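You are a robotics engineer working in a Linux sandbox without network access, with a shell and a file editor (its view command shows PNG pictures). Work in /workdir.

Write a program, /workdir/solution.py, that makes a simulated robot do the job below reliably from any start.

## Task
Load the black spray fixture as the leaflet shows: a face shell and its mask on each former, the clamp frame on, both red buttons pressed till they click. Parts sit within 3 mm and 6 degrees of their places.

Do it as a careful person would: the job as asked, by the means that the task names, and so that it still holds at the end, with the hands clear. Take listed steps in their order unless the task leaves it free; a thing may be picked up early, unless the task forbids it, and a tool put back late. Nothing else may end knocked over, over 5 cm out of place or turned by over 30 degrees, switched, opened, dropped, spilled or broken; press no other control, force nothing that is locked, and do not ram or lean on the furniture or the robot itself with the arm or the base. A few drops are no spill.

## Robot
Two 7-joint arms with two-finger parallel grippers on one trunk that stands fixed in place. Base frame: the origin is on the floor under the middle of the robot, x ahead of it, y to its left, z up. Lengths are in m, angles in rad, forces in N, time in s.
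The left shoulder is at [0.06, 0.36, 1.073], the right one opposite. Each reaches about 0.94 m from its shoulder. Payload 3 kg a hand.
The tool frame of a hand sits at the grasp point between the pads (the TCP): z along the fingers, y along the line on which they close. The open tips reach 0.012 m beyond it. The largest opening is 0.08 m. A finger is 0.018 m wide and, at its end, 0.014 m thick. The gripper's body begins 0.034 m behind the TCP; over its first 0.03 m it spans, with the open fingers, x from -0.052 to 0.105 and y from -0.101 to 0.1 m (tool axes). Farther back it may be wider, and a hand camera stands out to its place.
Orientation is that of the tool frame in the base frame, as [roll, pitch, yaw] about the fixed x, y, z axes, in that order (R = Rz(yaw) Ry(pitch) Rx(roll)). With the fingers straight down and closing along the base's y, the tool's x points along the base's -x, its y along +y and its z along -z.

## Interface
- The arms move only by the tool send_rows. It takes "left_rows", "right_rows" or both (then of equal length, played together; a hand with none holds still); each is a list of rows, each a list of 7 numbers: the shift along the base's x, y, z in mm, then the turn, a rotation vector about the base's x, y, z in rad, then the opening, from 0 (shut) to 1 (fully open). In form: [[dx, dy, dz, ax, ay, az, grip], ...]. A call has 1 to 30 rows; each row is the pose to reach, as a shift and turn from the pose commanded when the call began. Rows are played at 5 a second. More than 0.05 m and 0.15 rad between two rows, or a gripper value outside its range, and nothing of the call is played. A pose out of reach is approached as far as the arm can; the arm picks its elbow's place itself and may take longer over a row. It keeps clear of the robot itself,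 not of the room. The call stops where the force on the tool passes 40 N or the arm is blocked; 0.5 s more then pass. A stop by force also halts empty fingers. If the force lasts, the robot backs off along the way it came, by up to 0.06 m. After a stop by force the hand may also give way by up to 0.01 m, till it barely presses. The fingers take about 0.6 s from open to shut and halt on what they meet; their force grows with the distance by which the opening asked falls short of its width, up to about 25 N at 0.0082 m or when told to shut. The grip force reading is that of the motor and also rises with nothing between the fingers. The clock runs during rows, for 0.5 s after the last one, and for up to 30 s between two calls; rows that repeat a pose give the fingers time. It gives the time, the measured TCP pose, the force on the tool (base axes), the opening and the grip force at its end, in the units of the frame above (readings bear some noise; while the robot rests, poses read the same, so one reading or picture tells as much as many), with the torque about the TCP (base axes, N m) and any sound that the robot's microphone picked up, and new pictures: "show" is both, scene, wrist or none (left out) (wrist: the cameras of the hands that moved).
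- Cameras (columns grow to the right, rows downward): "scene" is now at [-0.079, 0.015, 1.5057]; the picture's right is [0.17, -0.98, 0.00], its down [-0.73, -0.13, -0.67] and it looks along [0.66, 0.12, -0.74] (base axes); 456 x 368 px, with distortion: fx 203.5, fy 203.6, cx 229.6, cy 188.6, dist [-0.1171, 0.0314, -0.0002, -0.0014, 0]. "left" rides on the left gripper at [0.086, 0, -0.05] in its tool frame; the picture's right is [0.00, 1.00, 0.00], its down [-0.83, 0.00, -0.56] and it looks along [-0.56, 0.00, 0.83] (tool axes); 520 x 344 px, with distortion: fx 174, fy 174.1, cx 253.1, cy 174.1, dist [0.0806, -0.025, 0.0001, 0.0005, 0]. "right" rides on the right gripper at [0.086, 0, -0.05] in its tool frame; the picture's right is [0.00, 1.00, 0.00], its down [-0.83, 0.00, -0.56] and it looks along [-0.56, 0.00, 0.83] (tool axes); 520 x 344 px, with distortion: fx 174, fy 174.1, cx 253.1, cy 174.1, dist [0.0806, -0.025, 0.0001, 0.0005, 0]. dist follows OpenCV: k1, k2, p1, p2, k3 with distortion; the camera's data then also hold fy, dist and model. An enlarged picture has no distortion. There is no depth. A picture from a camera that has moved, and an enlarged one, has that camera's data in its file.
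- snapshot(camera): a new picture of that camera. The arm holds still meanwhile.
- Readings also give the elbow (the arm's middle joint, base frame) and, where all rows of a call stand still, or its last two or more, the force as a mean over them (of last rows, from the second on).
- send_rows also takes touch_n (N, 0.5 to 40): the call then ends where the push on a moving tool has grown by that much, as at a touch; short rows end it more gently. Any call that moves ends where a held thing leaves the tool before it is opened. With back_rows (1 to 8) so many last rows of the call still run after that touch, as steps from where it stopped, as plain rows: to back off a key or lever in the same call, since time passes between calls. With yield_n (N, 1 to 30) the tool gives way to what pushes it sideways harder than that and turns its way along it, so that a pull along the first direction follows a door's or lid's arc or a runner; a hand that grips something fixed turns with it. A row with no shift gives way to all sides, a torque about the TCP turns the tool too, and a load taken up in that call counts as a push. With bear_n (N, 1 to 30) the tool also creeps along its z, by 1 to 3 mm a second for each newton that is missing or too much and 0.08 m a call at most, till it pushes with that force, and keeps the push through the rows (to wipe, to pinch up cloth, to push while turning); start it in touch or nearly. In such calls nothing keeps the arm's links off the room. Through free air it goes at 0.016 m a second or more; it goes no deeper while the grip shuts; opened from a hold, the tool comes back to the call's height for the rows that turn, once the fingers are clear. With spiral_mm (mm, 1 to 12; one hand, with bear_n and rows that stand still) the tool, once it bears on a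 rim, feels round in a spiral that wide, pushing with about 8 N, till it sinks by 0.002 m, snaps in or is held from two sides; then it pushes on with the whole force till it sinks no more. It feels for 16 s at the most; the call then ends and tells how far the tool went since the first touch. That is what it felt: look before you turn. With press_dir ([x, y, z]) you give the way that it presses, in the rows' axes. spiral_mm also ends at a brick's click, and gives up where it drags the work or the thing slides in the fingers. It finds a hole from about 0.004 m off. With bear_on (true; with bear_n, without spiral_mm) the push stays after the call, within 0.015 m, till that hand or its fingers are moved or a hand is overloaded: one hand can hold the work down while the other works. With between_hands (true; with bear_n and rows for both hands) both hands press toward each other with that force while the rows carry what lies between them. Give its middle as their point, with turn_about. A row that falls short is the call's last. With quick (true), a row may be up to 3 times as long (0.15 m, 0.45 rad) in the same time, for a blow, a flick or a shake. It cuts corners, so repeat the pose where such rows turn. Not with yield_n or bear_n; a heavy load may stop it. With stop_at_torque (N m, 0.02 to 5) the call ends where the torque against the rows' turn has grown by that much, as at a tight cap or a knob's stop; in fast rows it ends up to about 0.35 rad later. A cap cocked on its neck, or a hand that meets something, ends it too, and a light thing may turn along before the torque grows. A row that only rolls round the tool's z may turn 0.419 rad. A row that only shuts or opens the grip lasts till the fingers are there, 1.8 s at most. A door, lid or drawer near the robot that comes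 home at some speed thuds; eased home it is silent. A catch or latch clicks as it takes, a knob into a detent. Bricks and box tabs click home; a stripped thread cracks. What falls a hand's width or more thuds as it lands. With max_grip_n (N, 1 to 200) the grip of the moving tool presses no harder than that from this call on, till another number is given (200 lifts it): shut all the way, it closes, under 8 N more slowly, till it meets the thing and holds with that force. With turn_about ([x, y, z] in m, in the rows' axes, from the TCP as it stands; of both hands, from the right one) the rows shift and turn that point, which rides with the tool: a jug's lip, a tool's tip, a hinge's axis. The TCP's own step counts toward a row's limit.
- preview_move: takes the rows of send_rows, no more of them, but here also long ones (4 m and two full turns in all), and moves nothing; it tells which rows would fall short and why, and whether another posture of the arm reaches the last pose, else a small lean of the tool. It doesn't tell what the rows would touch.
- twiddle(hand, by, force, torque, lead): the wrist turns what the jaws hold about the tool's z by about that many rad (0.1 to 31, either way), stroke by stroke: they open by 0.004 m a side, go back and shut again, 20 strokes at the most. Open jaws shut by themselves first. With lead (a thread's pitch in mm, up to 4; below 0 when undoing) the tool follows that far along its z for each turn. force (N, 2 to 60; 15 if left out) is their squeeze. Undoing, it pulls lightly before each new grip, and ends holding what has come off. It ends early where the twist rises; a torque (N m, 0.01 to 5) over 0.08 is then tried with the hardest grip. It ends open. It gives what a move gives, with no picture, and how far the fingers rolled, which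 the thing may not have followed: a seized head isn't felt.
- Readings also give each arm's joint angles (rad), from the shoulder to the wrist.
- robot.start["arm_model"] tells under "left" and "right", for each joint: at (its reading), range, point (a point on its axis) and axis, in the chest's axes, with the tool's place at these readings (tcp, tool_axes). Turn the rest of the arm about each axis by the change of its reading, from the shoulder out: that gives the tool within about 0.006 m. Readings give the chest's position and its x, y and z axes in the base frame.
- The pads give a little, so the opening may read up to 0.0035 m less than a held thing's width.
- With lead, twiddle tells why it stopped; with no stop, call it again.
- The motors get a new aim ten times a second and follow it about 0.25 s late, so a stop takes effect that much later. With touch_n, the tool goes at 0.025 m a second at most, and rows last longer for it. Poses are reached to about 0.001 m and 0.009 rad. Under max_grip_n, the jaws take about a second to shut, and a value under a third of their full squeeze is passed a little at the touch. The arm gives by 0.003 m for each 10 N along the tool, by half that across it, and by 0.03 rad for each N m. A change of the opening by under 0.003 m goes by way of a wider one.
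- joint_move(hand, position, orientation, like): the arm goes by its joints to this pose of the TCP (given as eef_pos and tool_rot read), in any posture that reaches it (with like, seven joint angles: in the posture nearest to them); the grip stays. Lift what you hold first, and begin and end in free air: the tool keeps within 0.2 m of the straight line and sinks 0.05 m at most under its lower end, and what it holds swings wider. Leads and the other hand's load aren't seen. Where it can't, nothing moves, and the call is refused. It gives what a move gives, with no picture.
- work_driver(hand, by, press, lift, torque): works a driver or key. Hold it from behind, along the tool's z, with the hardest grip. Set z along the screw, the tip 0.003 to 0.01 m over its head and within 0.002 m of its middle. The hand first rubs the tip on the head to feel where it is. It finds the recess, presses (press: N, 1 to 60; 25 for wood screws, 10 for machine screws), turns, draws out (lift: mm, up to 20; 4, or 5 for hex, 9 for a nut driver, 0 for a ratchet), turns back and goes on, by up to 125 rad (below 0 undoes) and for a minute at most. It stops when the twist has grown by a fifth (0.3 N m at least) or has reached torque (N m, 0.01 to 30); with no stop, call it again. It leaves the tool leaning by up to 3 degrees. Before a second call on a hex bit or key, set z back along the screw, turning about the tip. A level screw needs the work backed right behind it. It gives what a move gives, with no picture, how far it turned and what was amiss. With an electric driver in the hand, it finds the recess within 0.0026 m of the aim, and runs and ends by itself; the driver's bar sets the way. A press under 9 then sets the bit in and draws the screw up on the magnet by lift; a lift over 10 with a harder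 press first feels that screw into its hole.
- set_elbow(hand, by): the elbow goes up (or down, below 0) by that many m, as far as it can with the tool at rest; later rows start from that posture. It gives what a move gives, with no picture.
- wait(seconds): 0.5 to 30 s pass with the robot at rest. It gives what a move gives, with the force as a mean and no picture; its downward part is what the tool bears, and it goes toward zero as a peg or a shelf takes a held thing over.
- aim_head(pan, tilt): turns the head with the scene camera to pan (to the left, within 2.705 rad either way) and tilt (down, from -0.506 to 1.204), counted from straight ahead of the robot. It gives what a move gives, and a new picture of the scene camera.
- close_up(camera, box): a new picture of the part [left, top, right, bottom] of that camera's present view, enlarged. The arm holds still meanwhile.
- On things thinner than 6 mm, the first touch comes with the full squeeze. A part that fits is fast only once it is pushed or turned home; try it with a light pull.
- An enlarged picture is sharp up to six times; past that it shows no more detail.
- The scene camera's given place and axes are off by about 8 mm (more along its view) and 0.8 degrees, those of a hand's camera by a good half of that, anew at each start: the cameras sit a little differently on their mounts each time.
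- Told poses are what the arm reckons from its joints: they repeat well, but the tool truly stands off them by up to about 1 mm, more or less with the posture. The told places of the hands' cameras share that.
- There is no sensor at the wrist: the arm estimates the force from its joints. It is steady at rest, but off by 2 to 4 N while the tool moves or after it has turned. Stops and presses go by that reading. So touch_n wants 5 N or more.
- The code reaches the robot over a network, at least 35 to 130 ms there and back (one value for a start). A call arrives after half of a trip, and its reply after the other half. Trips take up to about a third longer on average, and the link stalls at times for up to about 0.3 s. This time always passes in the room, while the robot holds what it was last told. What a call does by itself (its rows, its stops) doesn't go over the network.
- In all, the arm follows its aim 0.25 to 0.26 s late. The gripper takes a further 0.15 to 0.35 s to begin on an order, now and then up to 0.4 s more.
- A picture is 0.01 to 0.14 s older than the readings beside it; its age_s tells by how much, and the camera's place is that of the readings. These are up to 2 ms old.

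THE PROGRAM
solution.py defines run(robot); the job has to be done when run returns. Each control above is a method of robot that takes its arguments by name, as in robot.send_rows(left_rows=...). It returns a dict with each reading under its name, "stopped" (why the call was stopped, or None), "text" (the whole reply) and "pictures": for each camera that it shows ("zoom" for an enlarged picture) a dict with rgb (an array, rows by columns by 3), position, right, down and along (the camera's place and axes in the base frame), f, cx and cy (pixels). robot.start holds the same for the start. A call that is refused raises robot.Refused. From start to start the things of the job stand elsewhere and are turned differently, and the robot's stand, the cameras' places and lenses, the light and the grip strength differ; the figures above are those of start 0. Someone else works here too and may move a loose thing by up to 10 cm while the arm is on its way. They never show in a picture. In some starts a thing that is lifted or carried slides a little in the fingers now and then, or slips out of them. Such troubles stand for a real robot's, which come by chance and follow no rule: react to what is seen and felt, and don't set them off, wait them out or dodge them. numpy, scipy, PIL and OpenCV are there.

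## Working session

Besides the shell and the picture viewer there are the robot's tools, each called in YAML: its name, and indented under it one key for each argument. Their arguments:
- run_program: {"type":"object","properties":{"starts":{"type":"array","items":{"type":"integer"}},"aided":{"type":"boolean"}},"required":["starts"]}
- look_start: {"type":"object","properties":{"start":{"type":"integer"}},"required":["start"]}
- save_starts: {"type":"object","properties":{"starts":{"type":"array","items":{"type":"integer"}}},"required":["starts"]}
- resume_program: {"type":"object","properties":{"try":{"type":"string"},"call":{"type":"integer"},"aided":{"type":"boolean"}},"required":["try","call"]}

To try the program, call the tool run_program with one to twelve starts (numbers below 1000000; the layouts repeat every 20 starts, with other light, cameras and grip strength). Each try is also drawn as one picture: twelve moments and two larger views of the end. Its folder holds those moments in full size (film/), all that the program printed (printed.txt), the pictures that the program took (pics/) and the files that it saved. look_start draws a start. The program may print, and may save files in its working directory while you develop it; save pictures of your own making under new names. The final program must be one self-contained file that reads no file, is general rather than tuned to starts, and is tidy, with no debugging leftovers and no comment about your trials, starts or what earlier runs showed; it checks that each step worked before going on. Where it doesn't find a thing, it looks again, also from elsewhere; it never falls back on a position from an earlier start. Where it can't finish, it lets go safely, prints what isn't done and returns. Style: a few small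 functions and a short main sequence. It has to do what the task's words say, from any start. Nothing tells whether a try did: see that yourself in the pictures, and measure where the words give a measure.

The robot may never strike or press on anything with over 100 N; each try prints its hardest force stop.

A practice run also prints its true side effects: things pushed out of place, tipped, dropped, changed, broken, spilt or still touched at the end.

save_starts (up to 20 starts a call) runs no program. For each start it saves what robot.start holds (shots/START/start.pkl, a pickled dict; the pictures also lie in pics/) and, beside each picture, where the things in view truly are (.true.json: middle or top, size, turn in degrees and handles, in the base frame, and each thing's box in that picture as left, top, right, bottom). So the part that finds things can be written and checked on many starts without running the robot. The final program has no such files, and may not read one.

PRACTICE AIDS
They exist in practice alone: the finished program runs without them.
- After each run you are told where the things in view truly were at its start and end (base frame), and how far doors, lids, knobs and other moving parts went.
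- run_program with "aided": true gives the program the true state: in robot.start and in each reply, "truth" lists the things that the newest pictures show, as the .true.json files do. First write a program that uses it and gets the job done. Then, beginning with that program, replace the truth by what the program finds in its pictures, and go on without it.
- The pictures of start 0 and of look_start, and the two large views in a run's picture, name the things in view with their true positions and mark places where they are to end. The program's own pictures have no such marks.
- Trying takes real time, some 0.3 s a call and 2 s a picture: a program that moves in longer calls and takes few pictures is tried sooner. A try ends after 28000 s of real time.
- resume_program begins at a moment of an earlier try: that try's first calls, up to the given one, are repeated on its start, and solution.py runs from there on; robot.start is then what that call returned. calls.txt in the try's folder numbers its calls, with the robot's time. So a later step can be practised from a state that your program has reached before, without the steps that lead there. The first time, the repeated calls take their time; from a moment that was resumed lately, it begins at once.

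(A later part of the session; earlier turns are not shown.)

View /workdir/runs/027_start55/film.png

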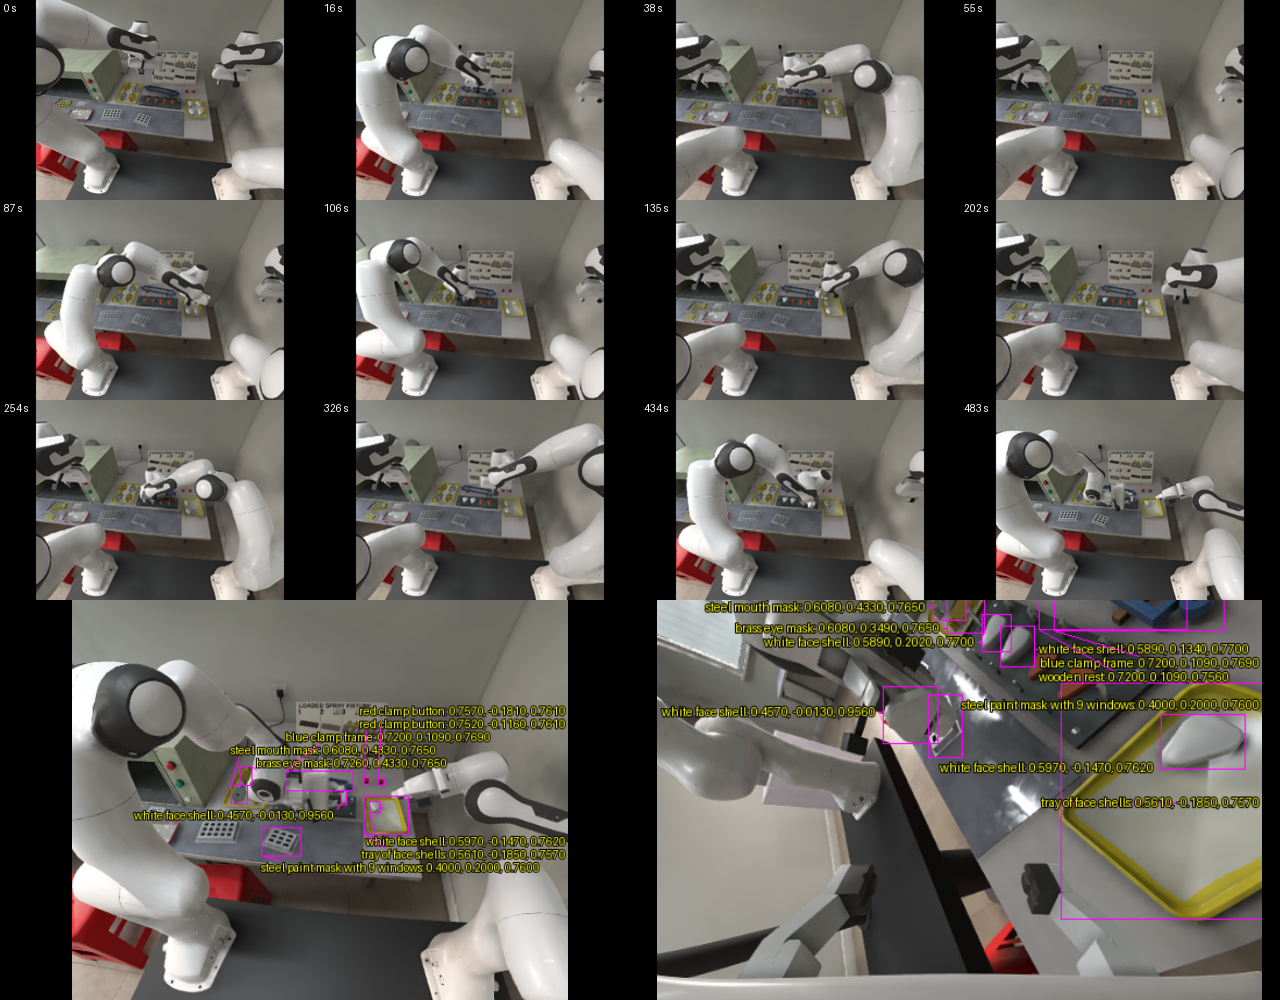

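```bash
cd /workdir/dev; ls; wc -l src/*; cat src/a_shapes.py src/b_vision.py
```

```text
a.png
a1.png
a2.png
b.png
bak
base0.py
bo.py
build.sh
chg.py
core.py
cov.py
cov2.py
det0.py
det1.py
det2.py
det3.py
det4.py
det5.py
det6.py
drops.pkl
drops.py
fitfix.py
fitfix2.py
fitparts.py
fixfit.pkl
fixfit2.pkl
h1.py
lab.py
leaf.py
lg.sh
mkfirst.py
mont.py
ov.py
p.out
p2.out
quiet.py
sheet.py
sheet_scene.png
src
st.py
stats.py
sub.py
t_arm.py
t_dbg.py
t_drop.py
t_e.py
t_first.py
t_r.py
t_survey.py
tail.py
tail2.py
tmp.py
tmp2.py
truths.py
truths.txt
util.py
vis0.py
why.py
x.py
  302 src/a_shapes.py
  178 src/b_vision.py
   95 src/c_arm.py
  170 src/d_bench.py
  196 src/e_parts.py
  216 src/f_handle.py
  125 src/g_job.py
 1282 total
"""Load the spray fixture: face shells, masks, clamp frame and the two red buttons.

Things are found by fitting the edges of their shapes to pictures. A held part and the
fixture are measured in the same picture, so camera and arm errors cancel when it is seated.

Frames: z is up in all of them. The fixture's origin is the middle of its plate's top, with x
toward the formers' brows and y along the row. A seated part has the fixture's axes and its
origin at its foot. A hand's origin is the TCP, with y along the jaws and the camera at -x.
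"""
from dataclasses import dataclass, replace
from functools import lru_cache, partial
from itertools import groupby, product

import cv2
import numpy as np
from numpy.linalg import inv, norm
from scipy.ndimage import gaussian_filter1d, maximum_filter
from scipy.spatial import ConvexHull
from scipy.spatial.transform import Rotation

MM = 0.001


class Trouble(Exception):
    """A step did not work."""


# ---------------------------------------------------------------- poses

def pose(place=(0, 0, 0), yaw=0.0, tilt=(0, 0)):
    T = np.eye(4)
    T[:3, :3] = (Rotation.from_rotvec([*tilt, 0]) * Rotation.from_rotvec([0, 0, yaw])).as_matrix()
    T[:3, 3] = place
    return T


def nudge(v):
    """The pose for a shift v[:3] and a rotation vector v[3:]."""
    T = pose(v[:3])
    T[:3, :3] = Rotation.from_rotvec(v[3:6]).as_matrix()
    return T


def raised(T, height):
    return pose((0, 0, height)) @ T


def backed(T, distance):
    return T @ pose((0, 0, distance))


def apply(T, points):
    return np.asarray(points) @ T[:3, :3].T + T[:3, 3]


def unit(v):
    return v / (norm(v, axis=-1, keepdims=True) + 1e-12)


def wrap(angle):
    return (angle + np.pi) % (2 * np.pi) - np.pi


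def yaw_of(T):
    return np.arctan2(T[1, 0] - T[0, 1], T[0, 0] + T[1, 1])


def tilt_of(T):
    return Rotation.from_matrix((T @ pose(yaw=-yaw_of(T)))[:3, :3]).as_rotvec()[:2]


def apart(A, B):
    return norm(A[:2, 3] - B[:2, 3])


# ---------------------------------------------------------------- shapes (drawn in mm)

def circle(r, x=0, y=0):
    a = np.linspace(0, 2 * np.pi, 24, endpoint=False)
    return np.c_[x + r * np.cos(a), y + r * np.sin(a)]


def rect(xs, ys):
    (x0, x1), (y0, y1) = sorted(xs), sorted(ys)
    return np.array([[x0, y0], [x1, y0], [x1, y1], [x0, y1]], float)


def face(r, y=0):
    """The outline of formers and shells: a triangle with corners of radius r."""
    side = np.pi / 2 + CHEEK
    corners = ((11.5, 9.7, 0, side), (-13.5, 0, side, 2 * np.pi - side), (11.5, -9.7, -side, 0))
    return np.array([(cx + r * np.cos(a), y + cy + r * np.sin(a))
                     for cx, cy, a0, a1 in corners for a in np.linspace(a0, a1, 7)])


def loft(*layers):
    """A convex solid through outlines at rising heights; a single layer is a drawn line."""
    return np.array([np.c_[outline, np.full(len(outline), z)] for outline, z in layers]) * MM


def prism(outline, z0, z1):
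    return loft((outline, z0), (outline, z1))


def peg(r, x, y, height, chamfer, rise):
    return loft((circle(r, x, y), 0), (circle(r, x, y), height - rise), (circle(r - chamfer, x, y), height))


class Shape:
    """Convex solids, and bold and faint lines on them, with sample points along all their edges."""

    def __init__(self, solids, lines=(), faint=(), step=2 * MM):
        edges, pieces = [], [*solids, *lines, *faint]
        for number, S in enumerate(pieces):
            after, up = np.roll(S, -1, 1), np.broadcast_to([0, 0, 1.0], S[:1].shape)
            side = unit(np.cross(after[:-1] - S[:-1] + after[1:] - S[1:], S[1:] - S[:-1]))
            faces = np.concatenate([-up, side, up])
            for group in ((S, after, faces[:-1], faces[1:]), (S[:-1], S[1:], side, np.roll(side, 1, 1))):
                edges.append(np.insert(np.concatenate(group, 2).reshape(-1, 12), 12, number, 1))
        edges = np.vstack(edges)
        length = norm(edges[:, 3:6] - edges[:, :3], axis=1)
        count = np.ceil(length / step).astype(int).clip(1)
        along = np.concatenate([(np.arange(n) + 0.5) / n for n in count])[:, None]
        a, b, self.face1, self.face2, owner = np.split(np.repeat(edges, count, 0), [3, 6, 9, 12], 1)
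        self.points, self.tangent, self.owner = a + along * (b - a), unit(b - a), owner[:, 0].astype(int)
        boldness = np.repeat((1, 3, 0.6), (len(solids), len(lines), len(faint)))
        self.weight = np.repeat(length / count, count) * boldness[self.owner]
        self.sharp = (self.face1 * self.face2).sum(1) < 0.86
        self.corners = np.vstack([S.reshape(-1, 3) for S in solids])
        self.middle = (self.corners.min(0) + self.corners.max(0)) / 2
        self.half, self.radius = self.corners[:, :2].max(0), norm(self.corners[:, :2], axis=1).max()
        middles = np.array([S.mean((0, 1)) for S in pieces])[self.owner]
        self.inside = (0.6 * self.points + 0.4 * middles)[self.owner < len(solids)]
        self.hulls = [np.unique(ConvexHull(S.reshape(-1, 3)).equations.round(6), axis=0) for S in solids]

    def hides(self, eye, points, owner=-1):
        """Which points lie behind one of the solids (other than their owner), seen from the eye."""
        hidden = np.zeros(len(points), bool)
        for number, H in enumerate(self.hulls):
            start, end = (p @ H[:, :3].T + H[:, 3] + 0.1 * MM for p in (eye, points))
            cross = start / (start - end + 1e-15)
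            enter = np.where(start > end, cross, 0).max(1).clip(0)
            leave = np.where(start <= end, cross, 1).min(1).clip(None, 1)
            hidden |= (enter < leave) & (owner != number)
        return hidden

    def seen(self, eye):
        """The samples on creases and on the silhouette that the eye sees."""
        front1, front2 = ((f * (eye - self.points)).sum(1) > 0 for f in (self.face1, self.face2))
        i = np.flatnonzero((front1 != front2) | (front1 & self.sharp))
        return i[~self.hides(eye, self.points[i], self.owner[i])]

    def moved(self, A, B):
        """The longest way that a corner goes from pose A to pose B."""
        return norm(apply(A, self.corners) - apply(B, self.corners), axis=1).max()

    def gap(self, points):
        """How far the nearest of these points is outside the solids, at least."""
        beyond = np.maximum(points - self.corners.max(0), self.corners.min(0) - points).max(1)
        near = points[beyond < 30 * MM]
        return min((near @ H[:, :3].T + H[:, 3]).max(1).min() for H in self.hulls) if len(near) else beyond.min()


CHEEK = np.arctan2(9.7, 25)            # slant of a shell's sides
FORMERS = (102, 34, -34, -102)         # y of the formers, from the left
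POSTS = (152, -152)
BOTH = (1, -1)

FIXTURE = Shape(
    [prism(rect((-54.8, 54.8), (-169.6, 169.6)), -12, 0)]
    + [loft((face(9.5, y), 0), (face(9.5, y), 6.4), (face(7, y), 10.2)) for y in FORMERS]
    + [peg(r, x, y, 30, 1.2, 2.5) for y in FORMERS for r, x in ((4.1, 41), (2.7, -41))]
    + [peg(4, 0, y, 45, 1.3, 1.7) for y in POSTS])
BOOTH = Shape(       # the fume booth's near side, with its controls
    [prism(rect((0, 428), (0, 90)), 0, 310)],
    [np.array([[(x, *point) for point in circle(r, y, z)]]) * MM
     for x, r, y, z in ((-16, 15, 43, 235), (-16, 15, 49, 148), (-16, 10, 43, 70))], step=6 * MM)
LEAFLET = Shape(
    [loft((rect((0, 193), (-210, 210)), 0), (rect((144, 147), (-210, 210)), 265))],
    [np.array([[(0.48 * v - 1, y, 0.88 * v) for v, y in rect(vs, (y0, y0 + 100))]]) * MM
     for vs in ((6, 139), (139, 271)) for y0 in (-200, -100, 0, 100)], step=8 * MM)


@lru_cache(None)
def hand_shape(opening_mm, bulk=False):
    """Fingers, gripper body and wrist; its bulk also takes in the camera and the way that the fingertips come."""
    half, solids = opening_mm / 2, []
    for s in BOTH:
        tip, knee, root = (rect((-w, w), (s * (half + a), s * (half + b)))
                           for w, a, b in ((9, 0, 14.5), (10, 8, 15), (10.5, 12, 26.5)))
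        solids += [prism(tip, -12, 36 if bulk else 7), loft((knee, 7), (root, 26)), prism(root, 26, 36)]
    solids += [loft((rect((-20, 20), (-101, 101)), 34), (rect((-32, 32), (-103, 103)), 125)),
               prism(rect((27, 52), (-17, 17)), 44, 90), prism(circle(52), 125, 300)]
    return Shape(solids + bulk * [prism(rect((-107, -68), (-16, 16)), 34, 75)], step=3 * MM)


def hand_bulk(opening):
    return hand_shape(round(opening / MM), True)


def mask_shape(holes):
    solids = [prism(rect((-33.9, 33.9), (-26.1, 26.1)), 13.6, 14.8)]
    solids += [loft(*((rect((-30, 30), (s * 24.8, s * y)), z) for y, z in ((26.3, 2.5), (26.3, 13.7), (25.8, 14.65))))
               for s in BOTH]
    solids += [prism(circle(8, s * 41), 0, 22) for s in BOTH]
    bores = [loft((circle(r, x), z)) for r, x in ((4.3, 41), (2.9, -41)) for z in (0, 22)]
    return Shape(solids, bores + [loft((hole, z)) for hole in holes for z in (13.6, 14.8)])


def tray_shape(dx, dy):
    """The rim and the paper liner of a tray with these half sizes."""
    def wall(half, length, axes):
        return [loft(*((rect((s * (half - a), s * (half - b)), (8 - length, length - 8))[::axes, ::axes], z)
                       for a, b, z in ((7, 7.6, 2), (0, 5, 14)))) for s in BOTH]

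    return Shape(wall(dx, dy, 1) + wall(dy, dx, -1), [loft((rect((16 - dx, dx - 16), (16 - dy, dy - 16)), 4))], step=4 * MM)


SEATING, MOVING, FLIPPING = range(3)      # what a grasp is good for
SQUARE, FLAT = np.pi / 2, (0, np.pi)
LEANS = np.arange(-7, 9) * np.pi / 8


@dataclass(eq=False)
class Grasp:
    pose: np.ndarray       # of the hand, in the part's frame
    width: float
    use: int
    flaw: float


def grasps(spots, z, waist, width, flaw=0.0, leans=LEANS, roll=0.0):
    """Grasps at (x, y, yaw) with the TCP at height z, each both ways round. At the waist's height
    they lean about the line of the jaws, and roll either way across it."""
    found = []
    for (x, y, yaw), flip, lean, askew in product(spots, FLAT, leans, {roll, -roll}):
        hand = pose(np.array([x, y, waist]) * MM, yaw + flip) @ pose(tilt=(0, lean)) @ pose(tilt=(askew, 0))
        use = MOVING if roll or flaw > 6 or 0.3 < abs(lean) < 3 else FLIPPING if lean > 3 else SEATING
        found.append(Grasp(backed(hand, (z - waist) * MM), width * MM, use, flaw + 5 * (use == MOVING) + 2 * abs(np.sin(lean))))
    return found


TUMBLES = ((0, 0), (np.pi, 0), *((t * np.cos(way), t * np.sin(way)) for t in (0.5, SQUARE, 2.6) for way in np.arange(6) * np.pi / 3))


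@dataclass(eq=False)
class Kind:
    name: str
    count: int
    shape: Shape
    colour: tuple          # logarithms of red and of blue over green
    symmetry: int = 1      # turns about z that leave it the same
    lies_at: float = 0     # usual height of its foot over the bench when loose
    seat: float = 0        # height of its foot over the fixture's plate when seated
    stroke: float = 0      # way from meeting its pins, former or posts down to the seat
    tumbles: tuple = TUMBLES[:1]     # tilts in which it is hunted for
    grasps: tuple = ()


CHEEKS = [(6.4, -s * 2, s * CHEEK) for s in BOTH]
SHELL_SPANS = ((CHEEKS, 43, 0), ([(-1, 0, SQUARE)], 50, 0.5), ([(11.5, 0, 0)], 44, 3),
               ([(-1, s * 4.8, SQUARE + s * CHEEK) for s in BOTH], 51.5, 3))
SHELL = Kind(
    "face shell", 4,
    Shape([loft(*((face(r), z) for r, z in ((12.4, 0), (12.4, 13.2), (11.6, 15.3), (10.2, 16.5), (8, 17))))],
          [loft((face(10.4), 0))], [loft((face(12.4), 13.2))]),
    colour=(0, 0), lies_at=4 * MM, stroke=10 * MM, tumbles=TUMBLES,
    grasps=[grasp for spots, width, flaw in SHELL_SPANS
            for z, more, leans, roll in ((16, 0, LEANS, 0), (23, 2, FLAT, 0), (26.5, 6.5, FLAT, 0), (13, 4, FLAT, 0.35))
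            for grasp in grasps(spots, z, 8.5, width + 8 * roll, flaw + more, leans, roll)]
    + grasps([(3, 0, k * np.pi / 6) for k in range(6)], 25.5, 8.5, 17, 5, [0], SQUARE))
ENDS = [(0, s * 19.5, SQUARE) for s in BOTH]
BOSSES = [(s * 41, 0, k * np.pi / 8) for s in BOTH for k in range(8)]
EYE_MASK = Kind(
    "brass eye mask", 2, mask_shape([circle(5.9, 9, s * 9) for s in BOTH]),
    colour=(0.17, -0.85), lies_at=4 * MM, seat=4.3 * MM, stroke=25.7 * MM, tumbles=TUMBLES,
    grasps=grasps(ENDS, 19, 12.5, 68, 0, (*LEANS, -0.2, 0.2)) + grasps(ENDS, 23, 14, 68, 3, (0, -0.2, 0.2))
    + grasps([(0, 0, 0)], 17, 10, 52.6, 0.5) + grasps(BOSSES, 28, 12.5, 16, 7, FLAT) + grasps(BOSSES, 30.3, 27, 16, 7, (-0.5, -0.25, 0.25, 0.5)))
MOUTH_MASK = replace(EYE_MASK, name="steel mouth mask", shape=mask_shape([circle(8.5, -10)]), colour=(0, 0))
RAILS = [(s * 26.8, 0, SQUARE) for s in BOTH]
FRAME = Kind(
    "clamp frame", 1,
    Shape([prism(rect((s * 22.6, s * 31), (-139.7, 139.7)), 0, 14) for s in BOTH]
          + [prism(rect((-22.6, 22.6), (s * 132, s * 139.7)), 0, 14) for s in BOTH]
          + [prism(circle(13, 0, y), 0, 14) for y in POSTS],
          [loft((circle(4.35, 0, y), 14)) for y in POSTS]),
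    colour=(-0.38, 0.33), symmetry=2, lies_at=12 * MM, seat=19 * MM, stroke=26 * MM, tumbles=[(0, t) for t in (0, 0.5, 1, 1.5)],
    grasps=grasps([(0, 0, SQUARE)], 15, 7, 62, 0, [0]) + grasps(RAILS, 15, 7, 8.4, 1, [0])
    + grasps([(0, s * 20, SQUARE) for s in BOTH], 19, 7, 62, 3, [0])
    + grasps(RAILS, 11, 7, 13, 2, [0], 0.5) + grasps(RAILS, 9, 7, 14, 2, [0], SQUARE))
SPOKES = [(0, 0, k * np.pi / 8) for k in range(8)]
BUTTON = Kind(
    "red button", 2, Shape([peg(12, 0, 0, 22, 3, 3)], [loft((circle(4.3), 0))]),
    colour=(1.2, 0.1), symmetry=16, seat=34.5 * MM, stroke=10.5 * MM, tumbles=[(t, 0) for t in (0, 0.5, SQUARE, 2.6, np.pi)],
    grasps=grasps(SPOKES, 18, 11, 24) + grasps(SPOKES, 24, 11, 24, 3))
TRAYS = [Kind("tray", 1, tray_shape(*half), colour=(0.05, -1.15), symmetry=2) for half in ((130, 95), (95, 77.5))]
KINDS = (*TRAYS, SHELL, EYE_MASK, MOUTH_MASK, FRAME, BUTTON)

# What the leaflet shows, in its order: each part with the y of its place on the fixture.
STEPS = ([(SHELL, y) for y in FORMERS] + [(EYE_MASK, y) for y in FORMERS[:2]]
         + [(MOUTH_MASK, y) for y in FORMERS[2:]] + [(FRAME, 0)] + [(BUTTON, y) for y in POSTS])


# ---------------------------------------------------------------- seeing

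WIDTHS = (2, 1.4, 1, 0.7, 0.5, 0.35, 0.25)


class View:
    """A picture with its camera's corrected pose, and the (shape, camera from shape) in the way."""

    def __init__(self, picture, correction=np.eye(4), blockers=()):
        self.rgb = picture["rgb"].astype(np.float32)
        self.size = np.array(self.rgb.shape[1::-1])
        self.f, self.centre = picture["f"], np.array([picture["cx"], picture["cy"]])
        self.dist = picture.get("dist", (0, 0))[:2]
        self.told = pose(picture["position"])
        axes = np.array([picture[k] for k in ("right", "down", "along")]).T
        self.told[:3, :3] = Rotation.from_matrix(axes).as_matrix()
        self.pose, self.blockers = self.told @ correction, list(blockers)
        self.heed = np.ones((*self.rgb.shape[:2], 1), np.float32)

    def pixels(self, points):
        """Where points given in the camera's frame show."""
        xy = points[..., :2] / np.maximum(points[..., 2:], 1e-4)
        r2 = np.minimum((xy ** 2).sum(-1, keepdims=True), 3.5)
        return xy * (1 + self.dist[0] * r2 + self.dist[1] * r2 ** 2) * self.f + self.centre

    def project(self, shape, T, most, others=()):
        """Evenly spread visible edge samples of a shape at T (camera from shape): index, pixel, direction."""
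        i = shape.seen(inv(T)[:3, 3])
        uv = self.pixels(apply(T, shape.points[i]))
        i = i[((uv > 3) & (uv < self.size - 4)).all(1)]
        run = np.cumsum(shape.weight[i])
        if len(i):
            i = i[np.searchsorted(run, np.linspace(0, run[-1], min(most, len(i)), endpoint=False))]
        for other, where in [*self.blockers, *((s, inv(self.pose) @ w) for s, w in others)]:
            i = i[~other.hides(inv(where)[:3, 3], apply(inv(where) @ T, shape.points[i]))]
        uv = self.pixels(apply(T, shape.points[i]))
        return i, uv, unit(self.pixels(apply(T, shape.points[i] + 0.1 * MM * shape.tangent[i])) - uv)

    def ignore(self, things):
        """Pay no heed to the edges of known things."""
        for shape, T in things:
            T = inv(self.pose) @ T
            for uv in self.project(shape, T, 3000)[1]:
                cv2.circle(self.heed, tuple(uv.round().astype(int)), int(2.5 * MM * self.f / norm(T[:3, 3])) + 1, 0, -1)

    def compare(self, earlier):
        """Pay no heed to what is as it was in an earlier view, save for the things ignored there."""
        now, then = (np.log(cv2.GaussianBlur(view.rgb, (0, 0), 2) + 12) for view in (self, earlier))
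        change = norm(now - then - np.median(now - then, (0, 1)), axis=2, keepdims=True)
        self.heed[(maximum_filter(change, 5) < 0.12) & (earlier.heed > 0)] = 0

    def colour(self, shape, T):
        """The logarithms of red and of blue over green where a shape stands."""
        uv = self.pixels(apply(inv(self.pose) @ T, shape.inside))
        uv = uv[((uv > 0) & (uv < self.size - 1)).all(1)]
        if not len(uv):
            return np.inf
        red, green, blue = np.log(sample(self.rgb, uv[None])[0] + 6).T
        return np.median([red - green, blue - green], axis=1)


def sample(image, uv):
    flat = uv.reshape(len(uv), -1, 2).astype(np.float32)
    return cv2.remap(image, flat, None, cv2.INTER_LINEAR).reshape(*uv.shape[:-1], -1)


def doubled(direction):
    dx, dy = direction.T
    return np.c_[dx * dx - dy * dy, 2 * dx * dy]


@lru_cache(8)
def edge_field(view, blur):
    """Per pixel the edge's direction as (cos, sin) of twice its angle, of length 1 where it is clear."""
    smooth = cv2.GaussianBlur(view.rgb, (0, 0), blur)
    gx, gy = (cv2.Sobel(smooth, cv2.CV_32F, k, 1 - k) * blur / 8 for k in (1, 0))
    faint = (0.015 * (smooth.mean(2) + 12)) ** 2
    field = np.dstack([(gy * gy - gx * gx).sum(2), (-2 * gx * gy).sum(2)])
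    return view.heed * field / ((gx * gx + gy * gy).sum(2) + faint)[..., None]


def search(view, shape, around, span, step, yaws, keep=1, tumble=np.eye(4)):
    """The poses within span (x, y) of a pose where the shape's edges best match an enlarged picture."""
    T, turns = inv(view.pose) @ around, [pose(yaw=yaw) @ tumble for yaw in yaws]
    field = edge_field(view, max(0.8, 0.5 * step * view.f / T[2, 3]))
    grid = np.stack(np.meshgrid(*(np.arange(-s, s + step, step) for s in span), 0), -1)[:, :, 0]
    lens = np.array([[view.f, 0, view.centre[0]], [0, view.f, view.centre[1]], [0, 0, 1]])
    shifts = (lens @ T[:3, :3] @ grid.reshape(-1, 3).T).astype(np.float32)
    scores = np.zeros((len(yaws), shifts.shape[1]))
    for score, turn in zip(scores, turns):
        i, _, direction = view.project(shape, T @ turn, 90)
        if len(i) > 15:
            points = (lens @ apply(T @ turn, shape.points[i]).T).astype(np.float32)
            u, v, w = (np.add.outer(shift, point) for shift, point in zip(shifts, points))
            met = cv2.remap(field, u / w, v / w, cv2.INTER_NEAREST)
            score[:] = met.reshape(len(u), -1) @ doubled(direction).ravel().astype(np.float32) / len(i)
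    best = scores.max(0).reshape(grid.shape[:2])
    peaks = np.flatnonzero(best == cv2.dilate(best, np.ones((9, 9))))
    peaks = peaks[np.argsort(-best.ravel()[peaks])][:keep]
    return [(best.flat[k], around @ pose(grid.reshape(-1, 3)[k]) @ turns[scores[:, k].argmax()]) for k in peaks]


def edges_across(view, uv, direction, reach):
    """Offsets (pixels) and strengths (0 to 1) of the edges met along each sample's normal."""
    steps, normal = np.arange(-reach - 3, reach + 4), direction[:, ::-1] * [1, -1]
    grid = (uv[:, None, None] + steps[:, None, None] * normal[:, None, None]
            + np.arange(-3, 4, 1.5)[:, None] * direction[:, None, None])
    profile = sample(view.rgb, grid.clip(0, view.size - 1)).mean(2)
    slope = norm(gaussian_filter1d(profile, 0.9, 1, order=1), axis=2)
    before, here, after = slope[:, 2:-4], slope[:, 3:-3], slope[:, 4:-2]
    offset = steps[3:-3] + np.clip(0.5 * (before - after) / (before - 2 * here + after - 1e-9), -0.5, 0.5)
    contrast = here / (profile[:, 3:-3].mean(2) + 12)
    return offset, ((here > before) & (here >= after)) * contrast ** 2 / (contrast ** 2 + 0.025 ** 2)


def fit(shape, views, placed, sigma, widths=WIDTHS, others=()):
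    """Find the x, within about sigma of 0, for which placed(x) (camera from shape, for each view)
    lays the shape on the pictures' edges. Edges count within the falling widths (mm).
    Also gives the share of the shape's edges that were found."""
    x, prior = np.zeros(len(sigma)), np.diag(np.array(sigma) ** -2.0)
    for width in np.array(widths) * MM:
        moved, rows = [placed(x + d) for d in 1e-5 * np.eye(len(x))], []
        for k, (view, T) in enumerate(zip(views, placed(x))):
            i, uv, direction = view.project(shape, T, 600, others)
            if len(i) > 10:
                scale = apply(T, shape.points[i])[:, 2:] / view.f
                normal = direction[:, ::-1] * [1, -1] * scale
                slopes = [((view.pixels(apply(m[k], shape.points[i])) - uv) * normal).sum(1) / 1e-5 for m in moved]
                offset, strength = edges_across(view, uv, direction, int(np.clip(2.5 * width / scale.mean(), 4, 50)))
                rows.append((np.transpose(slopes), offset * scale, strength, np.maximum(width, 0.7 * scale)))
        if not rows:
            return x, 0.0
        dx = np.zeros(len(x))
        for _ in range(8):
            H, g, found = prior.copy(), -prior @ x, []
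            for J, offset, strength, spread in rows:
                pull = strength * np.exp(-0.5 * ((offset - (J @ dx)[:, None]) / spread) ** 2)
                total = pull.sum(1)
                found.append(total / (total + 0.2))
                weighted = J.T * found[-1] / spread[:, 0] ** 2 * min(0.25, 12 / len(J))
                H, g = H + weighted @ J, g + weighted @ ((pull * offset).sum(1) / (total + 1e-9))
            dx = np.linalg.solve(H, g)
        x = x + dx
    return x, np.concatenate(found).mean()


def locate(shape, views, guess, sigma, widths=WIDTHS, others=()):
    """Refine a pose; sigma is its doubt across and along z (m) and in tilt and yaw (rad)."""
    x, found = fit(shape, views, lambda x: [inv(v.pose) @ guess @ nudge(x) for v in views],
                   np.repeat(sigma, (2, 1, 2, 1)), widths, others)
    return guess @ nudge(x), found


def match(view, shape, T, others=(), blur=0.5 * MM):
    """How well the picture's edges run along those of the shape at T, up to 1."""
    T = inv(view.pose) @ T
    i, uv, direction = view.project(shape, T, 400, others)
    if len(i) < 15:
        return 0.0
    field = edge_field(view, max(1.0, round(2 * blur * view.f / T[2, 3]) / 2))
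    return (sample(field, uv[None])[0] * doubled(direction)).sum(1).mean()


def zoom(robot, name, wide, points, correction, blockers=()):
    """An enlarged view of these points; wide is the camera's whole view as it stands."""
    uv = wide.pixels(apply(inv(wide.pose), points)).clip(0, wide.size)
    middle = (uv.min(0) + uv.max(0)) / 2
    half = np.clip(np.ptp(uv, axis=0) / 2 + 2, wide.size / 12, wide.size / 2)
    middle = middle.clip(half, wide.size - half)
    box = [int(v) for v in (*(middle - half), *(middle + half))]
    return View(robot.close_up(camera=name, box=box)["pictures"]["zoom"], correction, blockers)


def patch(T, dx, dy, dz=25 * MM):
    """The corners of a box that stands on a pose."""
    return apply(T, [(s * dx, t * dy, z) for s in BOTH for t in BOTH for z in (0, dz)])
```

```bash
cd /workdir/dev; cat src/c_arm.py src/d_bench.py
```

```text
# ---------------------------------------------------------------- arms

FULL_OPENING = 0.08
WRIST_RISE, WRIST_SETBACK, ARM_REACH = 0.207, 0.088, 0.705


class Arm:
    """One arm, with its hand's measured pose (at), the opening asked of its jaws, and its camera."""

    def __init__(self, robot, side):
        self.robot, self.side = robot, side
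        model = robot.start["arm_model"][side]
        self.shoulder = np.add(robot.start["chest position"], model["point"][0])
        self.roll_range = np.sort(np.multiply(model["range"][6], np.sign(model["axis"][6][2])))
        self.opening, self.clicks = FULL_OPENING, 0
        self.read(robot.start)
        self.wide = View(robot.start["pictures"][side])
        self.mount, self.correction = inv(self.at) @ self.wide.told, np.eye(4)

    def read(self, reply):
        self.at = pose(reply[self.side + "_eef_pos"])
        self.at[:3, :3] = Rotation.from_euler("xyz", reply[self.side + "_tool_rot"]).as_matrix() * [-1, 1, -1]
        self.width, self.force = reply[self.side + "_gripper_width"], np.array(reply[self.side + "_ft_force"])
        self.reply = reply
        self.clicks += any(sound in reply["text"] for sound in ("click", "snap")) - ("pop" in reply["text"])

    def roll(self, T):
        """The bearing of a pose from the shoulder, and the wrist's roll that it needs."""
        dx, dy, _ = T[:3, 3] - self.shoulder
        bearing, middle = np.arctan2(dy, dx), self.roll_range.mean()
        return bearing, middle + wrap(yaw_of(T) - bearing - middle)

    def roll_margin(self, T):
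        return np.ptp(self.roll_range) / 2 - abs(self.roll(T)[1] - self.roll_range.mean())

    def stretch(self, T):
        """The distance from the shoulder to the wrist."""
        dx, dy, dz = apply(T, (0, 0, WRIST_RISE)) - self.shoulder
        return np.hypot(np.hypot(dx, dy) - WRIST_SETBACK, dz)

    def reaches(self, T):
        return 0.24 < self.stretch(T) < ARM_REACH and self.roll_margin(T) > -0.25 and T[2, 2] > 0.6

    def path(self, start, goals, step):
        """Poses at most a step apart that lead through the goals, turning the way the wrist can."""
        stops = [np.r_[T[:3, 3], sum(self.roll(T)), tilt_of(T)] for T in (start, *goals)]
        poses = []
        for a, b in zip(stops, stops[1:]):
            count = int(max(norm((b - a)[:3]) / step, norm((b - a)[3:]) / 0.13)) + 1
            poses += [pose(v[:3], v[3], v[4:]) for v in np.linspace(a, b, count + 1)[1:]]
        return poses

    def send(self, poses, **options):
        """Play the poses as rows; tells whether the hand got to the last one."""
        rows = [[*((T - self.at)[:3, 3] / MM), *Rotation.from_matrix(T[:3, :3] @ self.at[:3, :3].T).as_rotvec(),
                 self.opening / FULL_OPENING] for T in poses]
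        self.read(self.robot.send_rows(**{self.side + "_rows": np.array(rows).tolist()}, **options))
        return not self.reply["stopped"] and norm((self.at - poses[-1])[:3, 3]) < 10 * MM

    def move(self, *goals, step=0.035, **options):
        """Go through the goals; False if the move was stopped or keeps falling short."""
        poses = self.path(self.at, goals, step)
        for first in range(0, len(poses), 22):
            leg = poses[first:first + 22]
            if not self.send(leg, **options):
                if self.reply["stopped"] or not self.send(self.path(self.at, leg[-1:], step)[:22], **options):
                    return False
        return True

    def go(self, *goals, **options):
        if not self.move(*goals, **options):
            raise Trouble(f"the {self.side} arm was stopped ({self.reply['stopped']})")

    def settle(self, goal, radius):
        """Go to a nearby pose, taking up what the joints fall short by at this radius round the hand."""
        for _ in range(5):
            self.go(goal, step=4 * MM, touch_n=12)
            miss = inv(self.at) @ goal
            if norm(miss[:2, 3]) + abs(yaw_of(miss)) * radius < 0.9 * MM:
                return

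    def jaws(self, opening):
        self.opening = min(opening, FULL_OPENING)
        self.move(self.at)

    def raise_elbow(self):
        self.read(self.robot.set_elbow(hand=self.side, by=0.2))

    def look(self, points):
        """An enlarged view of these points from the hand's camera."""
        self.wide.pose = self.at @ self.mount @ self.correction
        fingers = (hand_shape(round(self.width / MM)), inv(self.mount @ self.correction))
        return zoom(self.robot, self.side, self.wide, points, self.correction, [fingers])


# ---------------------------------------------------------------- the bench

FIRST_LOOK = pose((0.57, 0.05, 0.762))     # the middle of the arms' common reach, at bench height
CRUISE = FIRST_LOOK[2, 3] + 0.085          # a height of the TCP that clears the loaded fixture


@dataclass(eq=False)
class Part:
    kind: Kind
    pose: np.ndarray
    seated: bool = False


class Bench:
    """The robot and what it knows of the things before it."""

    def __init__(self, robot):
        self.robot = robot
        self.arms = [Arm(robot, "left"), Arm(robot, "right")]
        self.head, self.head_correction = None, np.eye(4)
        self.fixture, self.furniture, self.parts, self.first = None, [], [], []
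        self.hold = None       # the latest that a hand went for

    def on_bench(self, x, y, height=0.0, yaw=0.0):
        """A pose beside the fixture, at a height over the bench."""
        return self.fixture @ pose((x, y, height - 12 * MM), yaw)

    def floor(self, T):
        """The height of what lies under a pose: a tray's floor, the mat before the fixture, or the bench."""
        x, y, _ = apply(inv(self.fixture), T[:3, 3])
        in_tray = any((abs(inv(p.pose) @ T)[:2, 3] < p.kind.shape.half).all() for p in self.parts if p.kind in TRAYS)
        return self.on_bench(0, 0, 4 * MM if in_tray else 3 * MM if x < -0.07 and y > -0.19 else 0)[2, 3]

    def places(self, kind, y):
        """The poses in which a part is seated at this y."""
        return [self.fixture @ pose((0, y * MM, kind.seat), 2 * np.pi * k / kind.symmetry) for k in range(kind.symmetry)]

    def sits(self, part, y):
        return any(part.kind.shape.moved(T, part.pose) < 3.5 * MM for T in self.places(part.kind, y))

    def to_do(self):
        return [(kind, y) for kind, y in STEPS if not any(p.seated and p.kind is kind and self.sits(p, y) for p in self.parts)]

    def loose(self, kind):
        return [p for p in self.parts if p.kind is kind and not p.seated]

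    def lacks(self, kind):
        return sum(p.kind is kind for p in self.parts) < kind.count

    def things(self, but=None):
        return [(FIXTURE, self.fixture)] + [(p.kind.shape, p.pose) for p in self.parts if p is not but]

    def seated(self, but=None):
        return [(p.kind.shape, p.pose) for p in self.parts if p.seated and p is not but]

    def overlook(self, points):
        """An enlarged view of these points from the head."""
        self.head.pose = self.head.told @ self.head_correction
        return zoom(self.robot, "scene", self.head, points, self.head_correction)


def clearance(shape, T, things):
    """The room between a shape and the nearest of these things, at least."""
    return min((min(other.gap(apply(inv(where) @ T, shape.points)), shape.gap(apply(inv(T) @ where, other.points)))
                for other, where in things), default=1.0)


def rest_pose(arm):
    return pose(arm.shoulder + (0.27, np.sign(arm.shoulder[1]) * 0.12, 0.05))


def route(bench, arm, goal, height=0.0):
    """The stops on a way to a pose that crosses at no less than this height, clear of booth and leaflet."""
    start, end = (raised(T, max(0, height - T[2, 3])) for T in (arm.at, goal))
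    hub = np.array([*(arm.shoulder[:2] * (1, 0.5) + (0.42, 0)), min(start[2, 3], end[2, 3])])
    turned = [[], [pose(end[:3, 3], yaw_of(start))], [pose(start[:3, 3], yaw_of(end))],
              [pose(hub, yaw_of(start)), pose(hub, yaw_of(end))]]

    def room(via):
        poses = arm.path(start, [*via, end], 0.04)
        if not all(map(arm.reaches, poses[:-1])):
            return -1.0
        return min(20 * MM, *(clearance(hand_bulk(FULL_OPENING), T, bench.furniture) for T in poses))

    return start, *max(turned, key=room), end, goal


def travel(bench, arm, goal):
    """Take the empty hand to a pose, over everything on the bench; beside furniture with the elbow up."""
    if goal[2, 3] < CRUISE + 0.05 and clearance(hand_bulk(FULL_OPENING), goal, bench.furniture) < 0.07:
        arm.go(*route(bench, arm, raised(goal, 0.1), CRUISE))
        arm.raise_elbow()
        arm.go(goal, step=0.02)
    else:
        arm.go(*route(bench, arm, goal, CRUISE))


def is_parked(arm):
    return norm((arm.at - rest_pose(arm))[:3, 3]) < 0.02


def park(bench, *arms):
    for arm in arms:
        if not is_parked(arm):
            travel(bench, arm, pose((0.42, np.sign(arm.shoulder[1]) * 0.27, 1.02)))
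            arm.go(rest_pose(arm), step=0.045)
            arm.raise_elbow()


def find_fixture(bench):
    """Turn the head to the bench and find the fixture roughly."""
    for pan, tilt in ((0.1, 0.83), (0.3, 0.7), (-0.1, 0.95)):
        bench.head = View(bench.robot.aim_head(pan=pan, tilt=tilt)["pictures"]["scene"])
        view = bench.overlook(patch(FIRST_LOOK, 0.25, 0.4))
        guesses = search(view, FIXTURE, FIRST_LOOK, (0.2, 0.25), 4 * MM, np.radians(np.arange(-16, 17, 2)), 3)
        fits = [locate(FIXTURE, [view], T, (0.01, 0.02, 0.02, 0.03), (5, 4, 3, 2, 1.5, 1)) for _, T in guesses]
        T, found = max(fits, key=lambda f: f[1])
        if found > 0.55:
            ray = T[:3, 3] - view.pose[:3, 3]
            bench.fixture = pose(T[:3, 3] + ray * (FIRST_LOOK - T)[2, 3] / ray[2], yaw_of(T))
            return
    raise Trouble("the fixture was not found")


def find_furniture(bench):
    """Find the fume booth and the leaflet, which the hands have to keep clear of."""
    bench.furniture = []
    for shape, around, span, turn in ((BOOTH, bench.on_bench(-0.05, 0.5), (0.15, 0.15), 0),
                                      (LEAFLET, bench.on_bench(0.26, -0.08), (0.14, 0.22), 24)):
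        view = bench.overlook(np.vstack([apply(around, shape.corners + c) for c in patch(np.eye(4), *span, 0)]))
        guesses = search(view, shape, around, span, 5 * MM, np.radians(np.arange(-turn, turn + 1, 2)), 3)
        score = partial(match, view, shape, blur=2 * MM)
        T = max((locate(shape, [view], T, (0.01, 0.001, 0.002, 0.002 + turn / 800), (6, 4, 3, 2))[0] for _, T in guesses), key=score)
        if score(T) < 0.3:
            raise Trouble("the booth or the leaflet was not found")
        bench.furniture.append((shape, T))


def calibrate(bench):
    """View the fixture from several sides to find its pose and how each camera sits on its mount."""
    views, cameras = [], []
    for number, arm in enumerate(bench.arms):
        side = np.sign(arm.shoulder[1])
        for y, yaw, pitch, roll in ((-0.03, 0, 0, 0), (0.05, 1.2, 0, 0), (0.12, 0, 0.4, 0),
                                    (0.05, 0, 0, 0.35), (0.05, -1.2, 0, 0)):
            middle = bench.fixture @ pose((0, y * side, 0))
            travel(bench, arm, middle @ pose((-0.02, 0, 0), yaw * side, (roll * side, pitch)) @ pose((0, 0, 0.135)))
            views.append(arm.look(patch(middle, 0.07, 0.13)))
            cameras.append(number)
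            if len(views) == 1:
                yaws = np.radians(np.arange(-4, 5))
                bench.fixture = search(views[0], FIXTURE, bench.fixture, (0.04, 0.04), 2 * MM, yaws)[0][1]
        park(bench, arm)
    guess, mount = bench.fixture, [5 * MM] * 3 + [0.01] * 3

    def placed(x):
        return [inv(v.told @ nudge(x[6 + 6 * k:])) @ guess @ nudge(x) for v, k in zip(views, cameras)]

    x, found = fit(FIXTURE, views, placed, [0.01] * 3 + [1e-4, 1e-4, 0.02] + 2 * mount,
                   (7, 6, 5, 4, 3, 2, 1.5, 1, 0.7, 0.5, 0.4))
    if found < 0.55:
        raise Trouble("the hand cameras do not show the fixture")
    bench.fixture = guess @ nudge(x)
    for number, arm in enumerate(bench.arms):
        arm.correction = nudge(x[6 + 6 * number:])
    view = bench.overlook(patch(bench.fixture, 0.1, 0.21))
    rough = search(view, FIXTURE, bench.fixture, (0.05, 0.05), 3 * MM, np.radians(np.arange(-3, 4)))[0][1]
    seen, _ = locate(FIXTURE, [view], rough, (0.01, 0.02, 0.02, 0.02), (4, 3, 2, 1.5, 1, 0.7, 0.5))
    bench.head_correction = inv(view.told) @ bench.fixture @ inv(seen) @ view.pose
```

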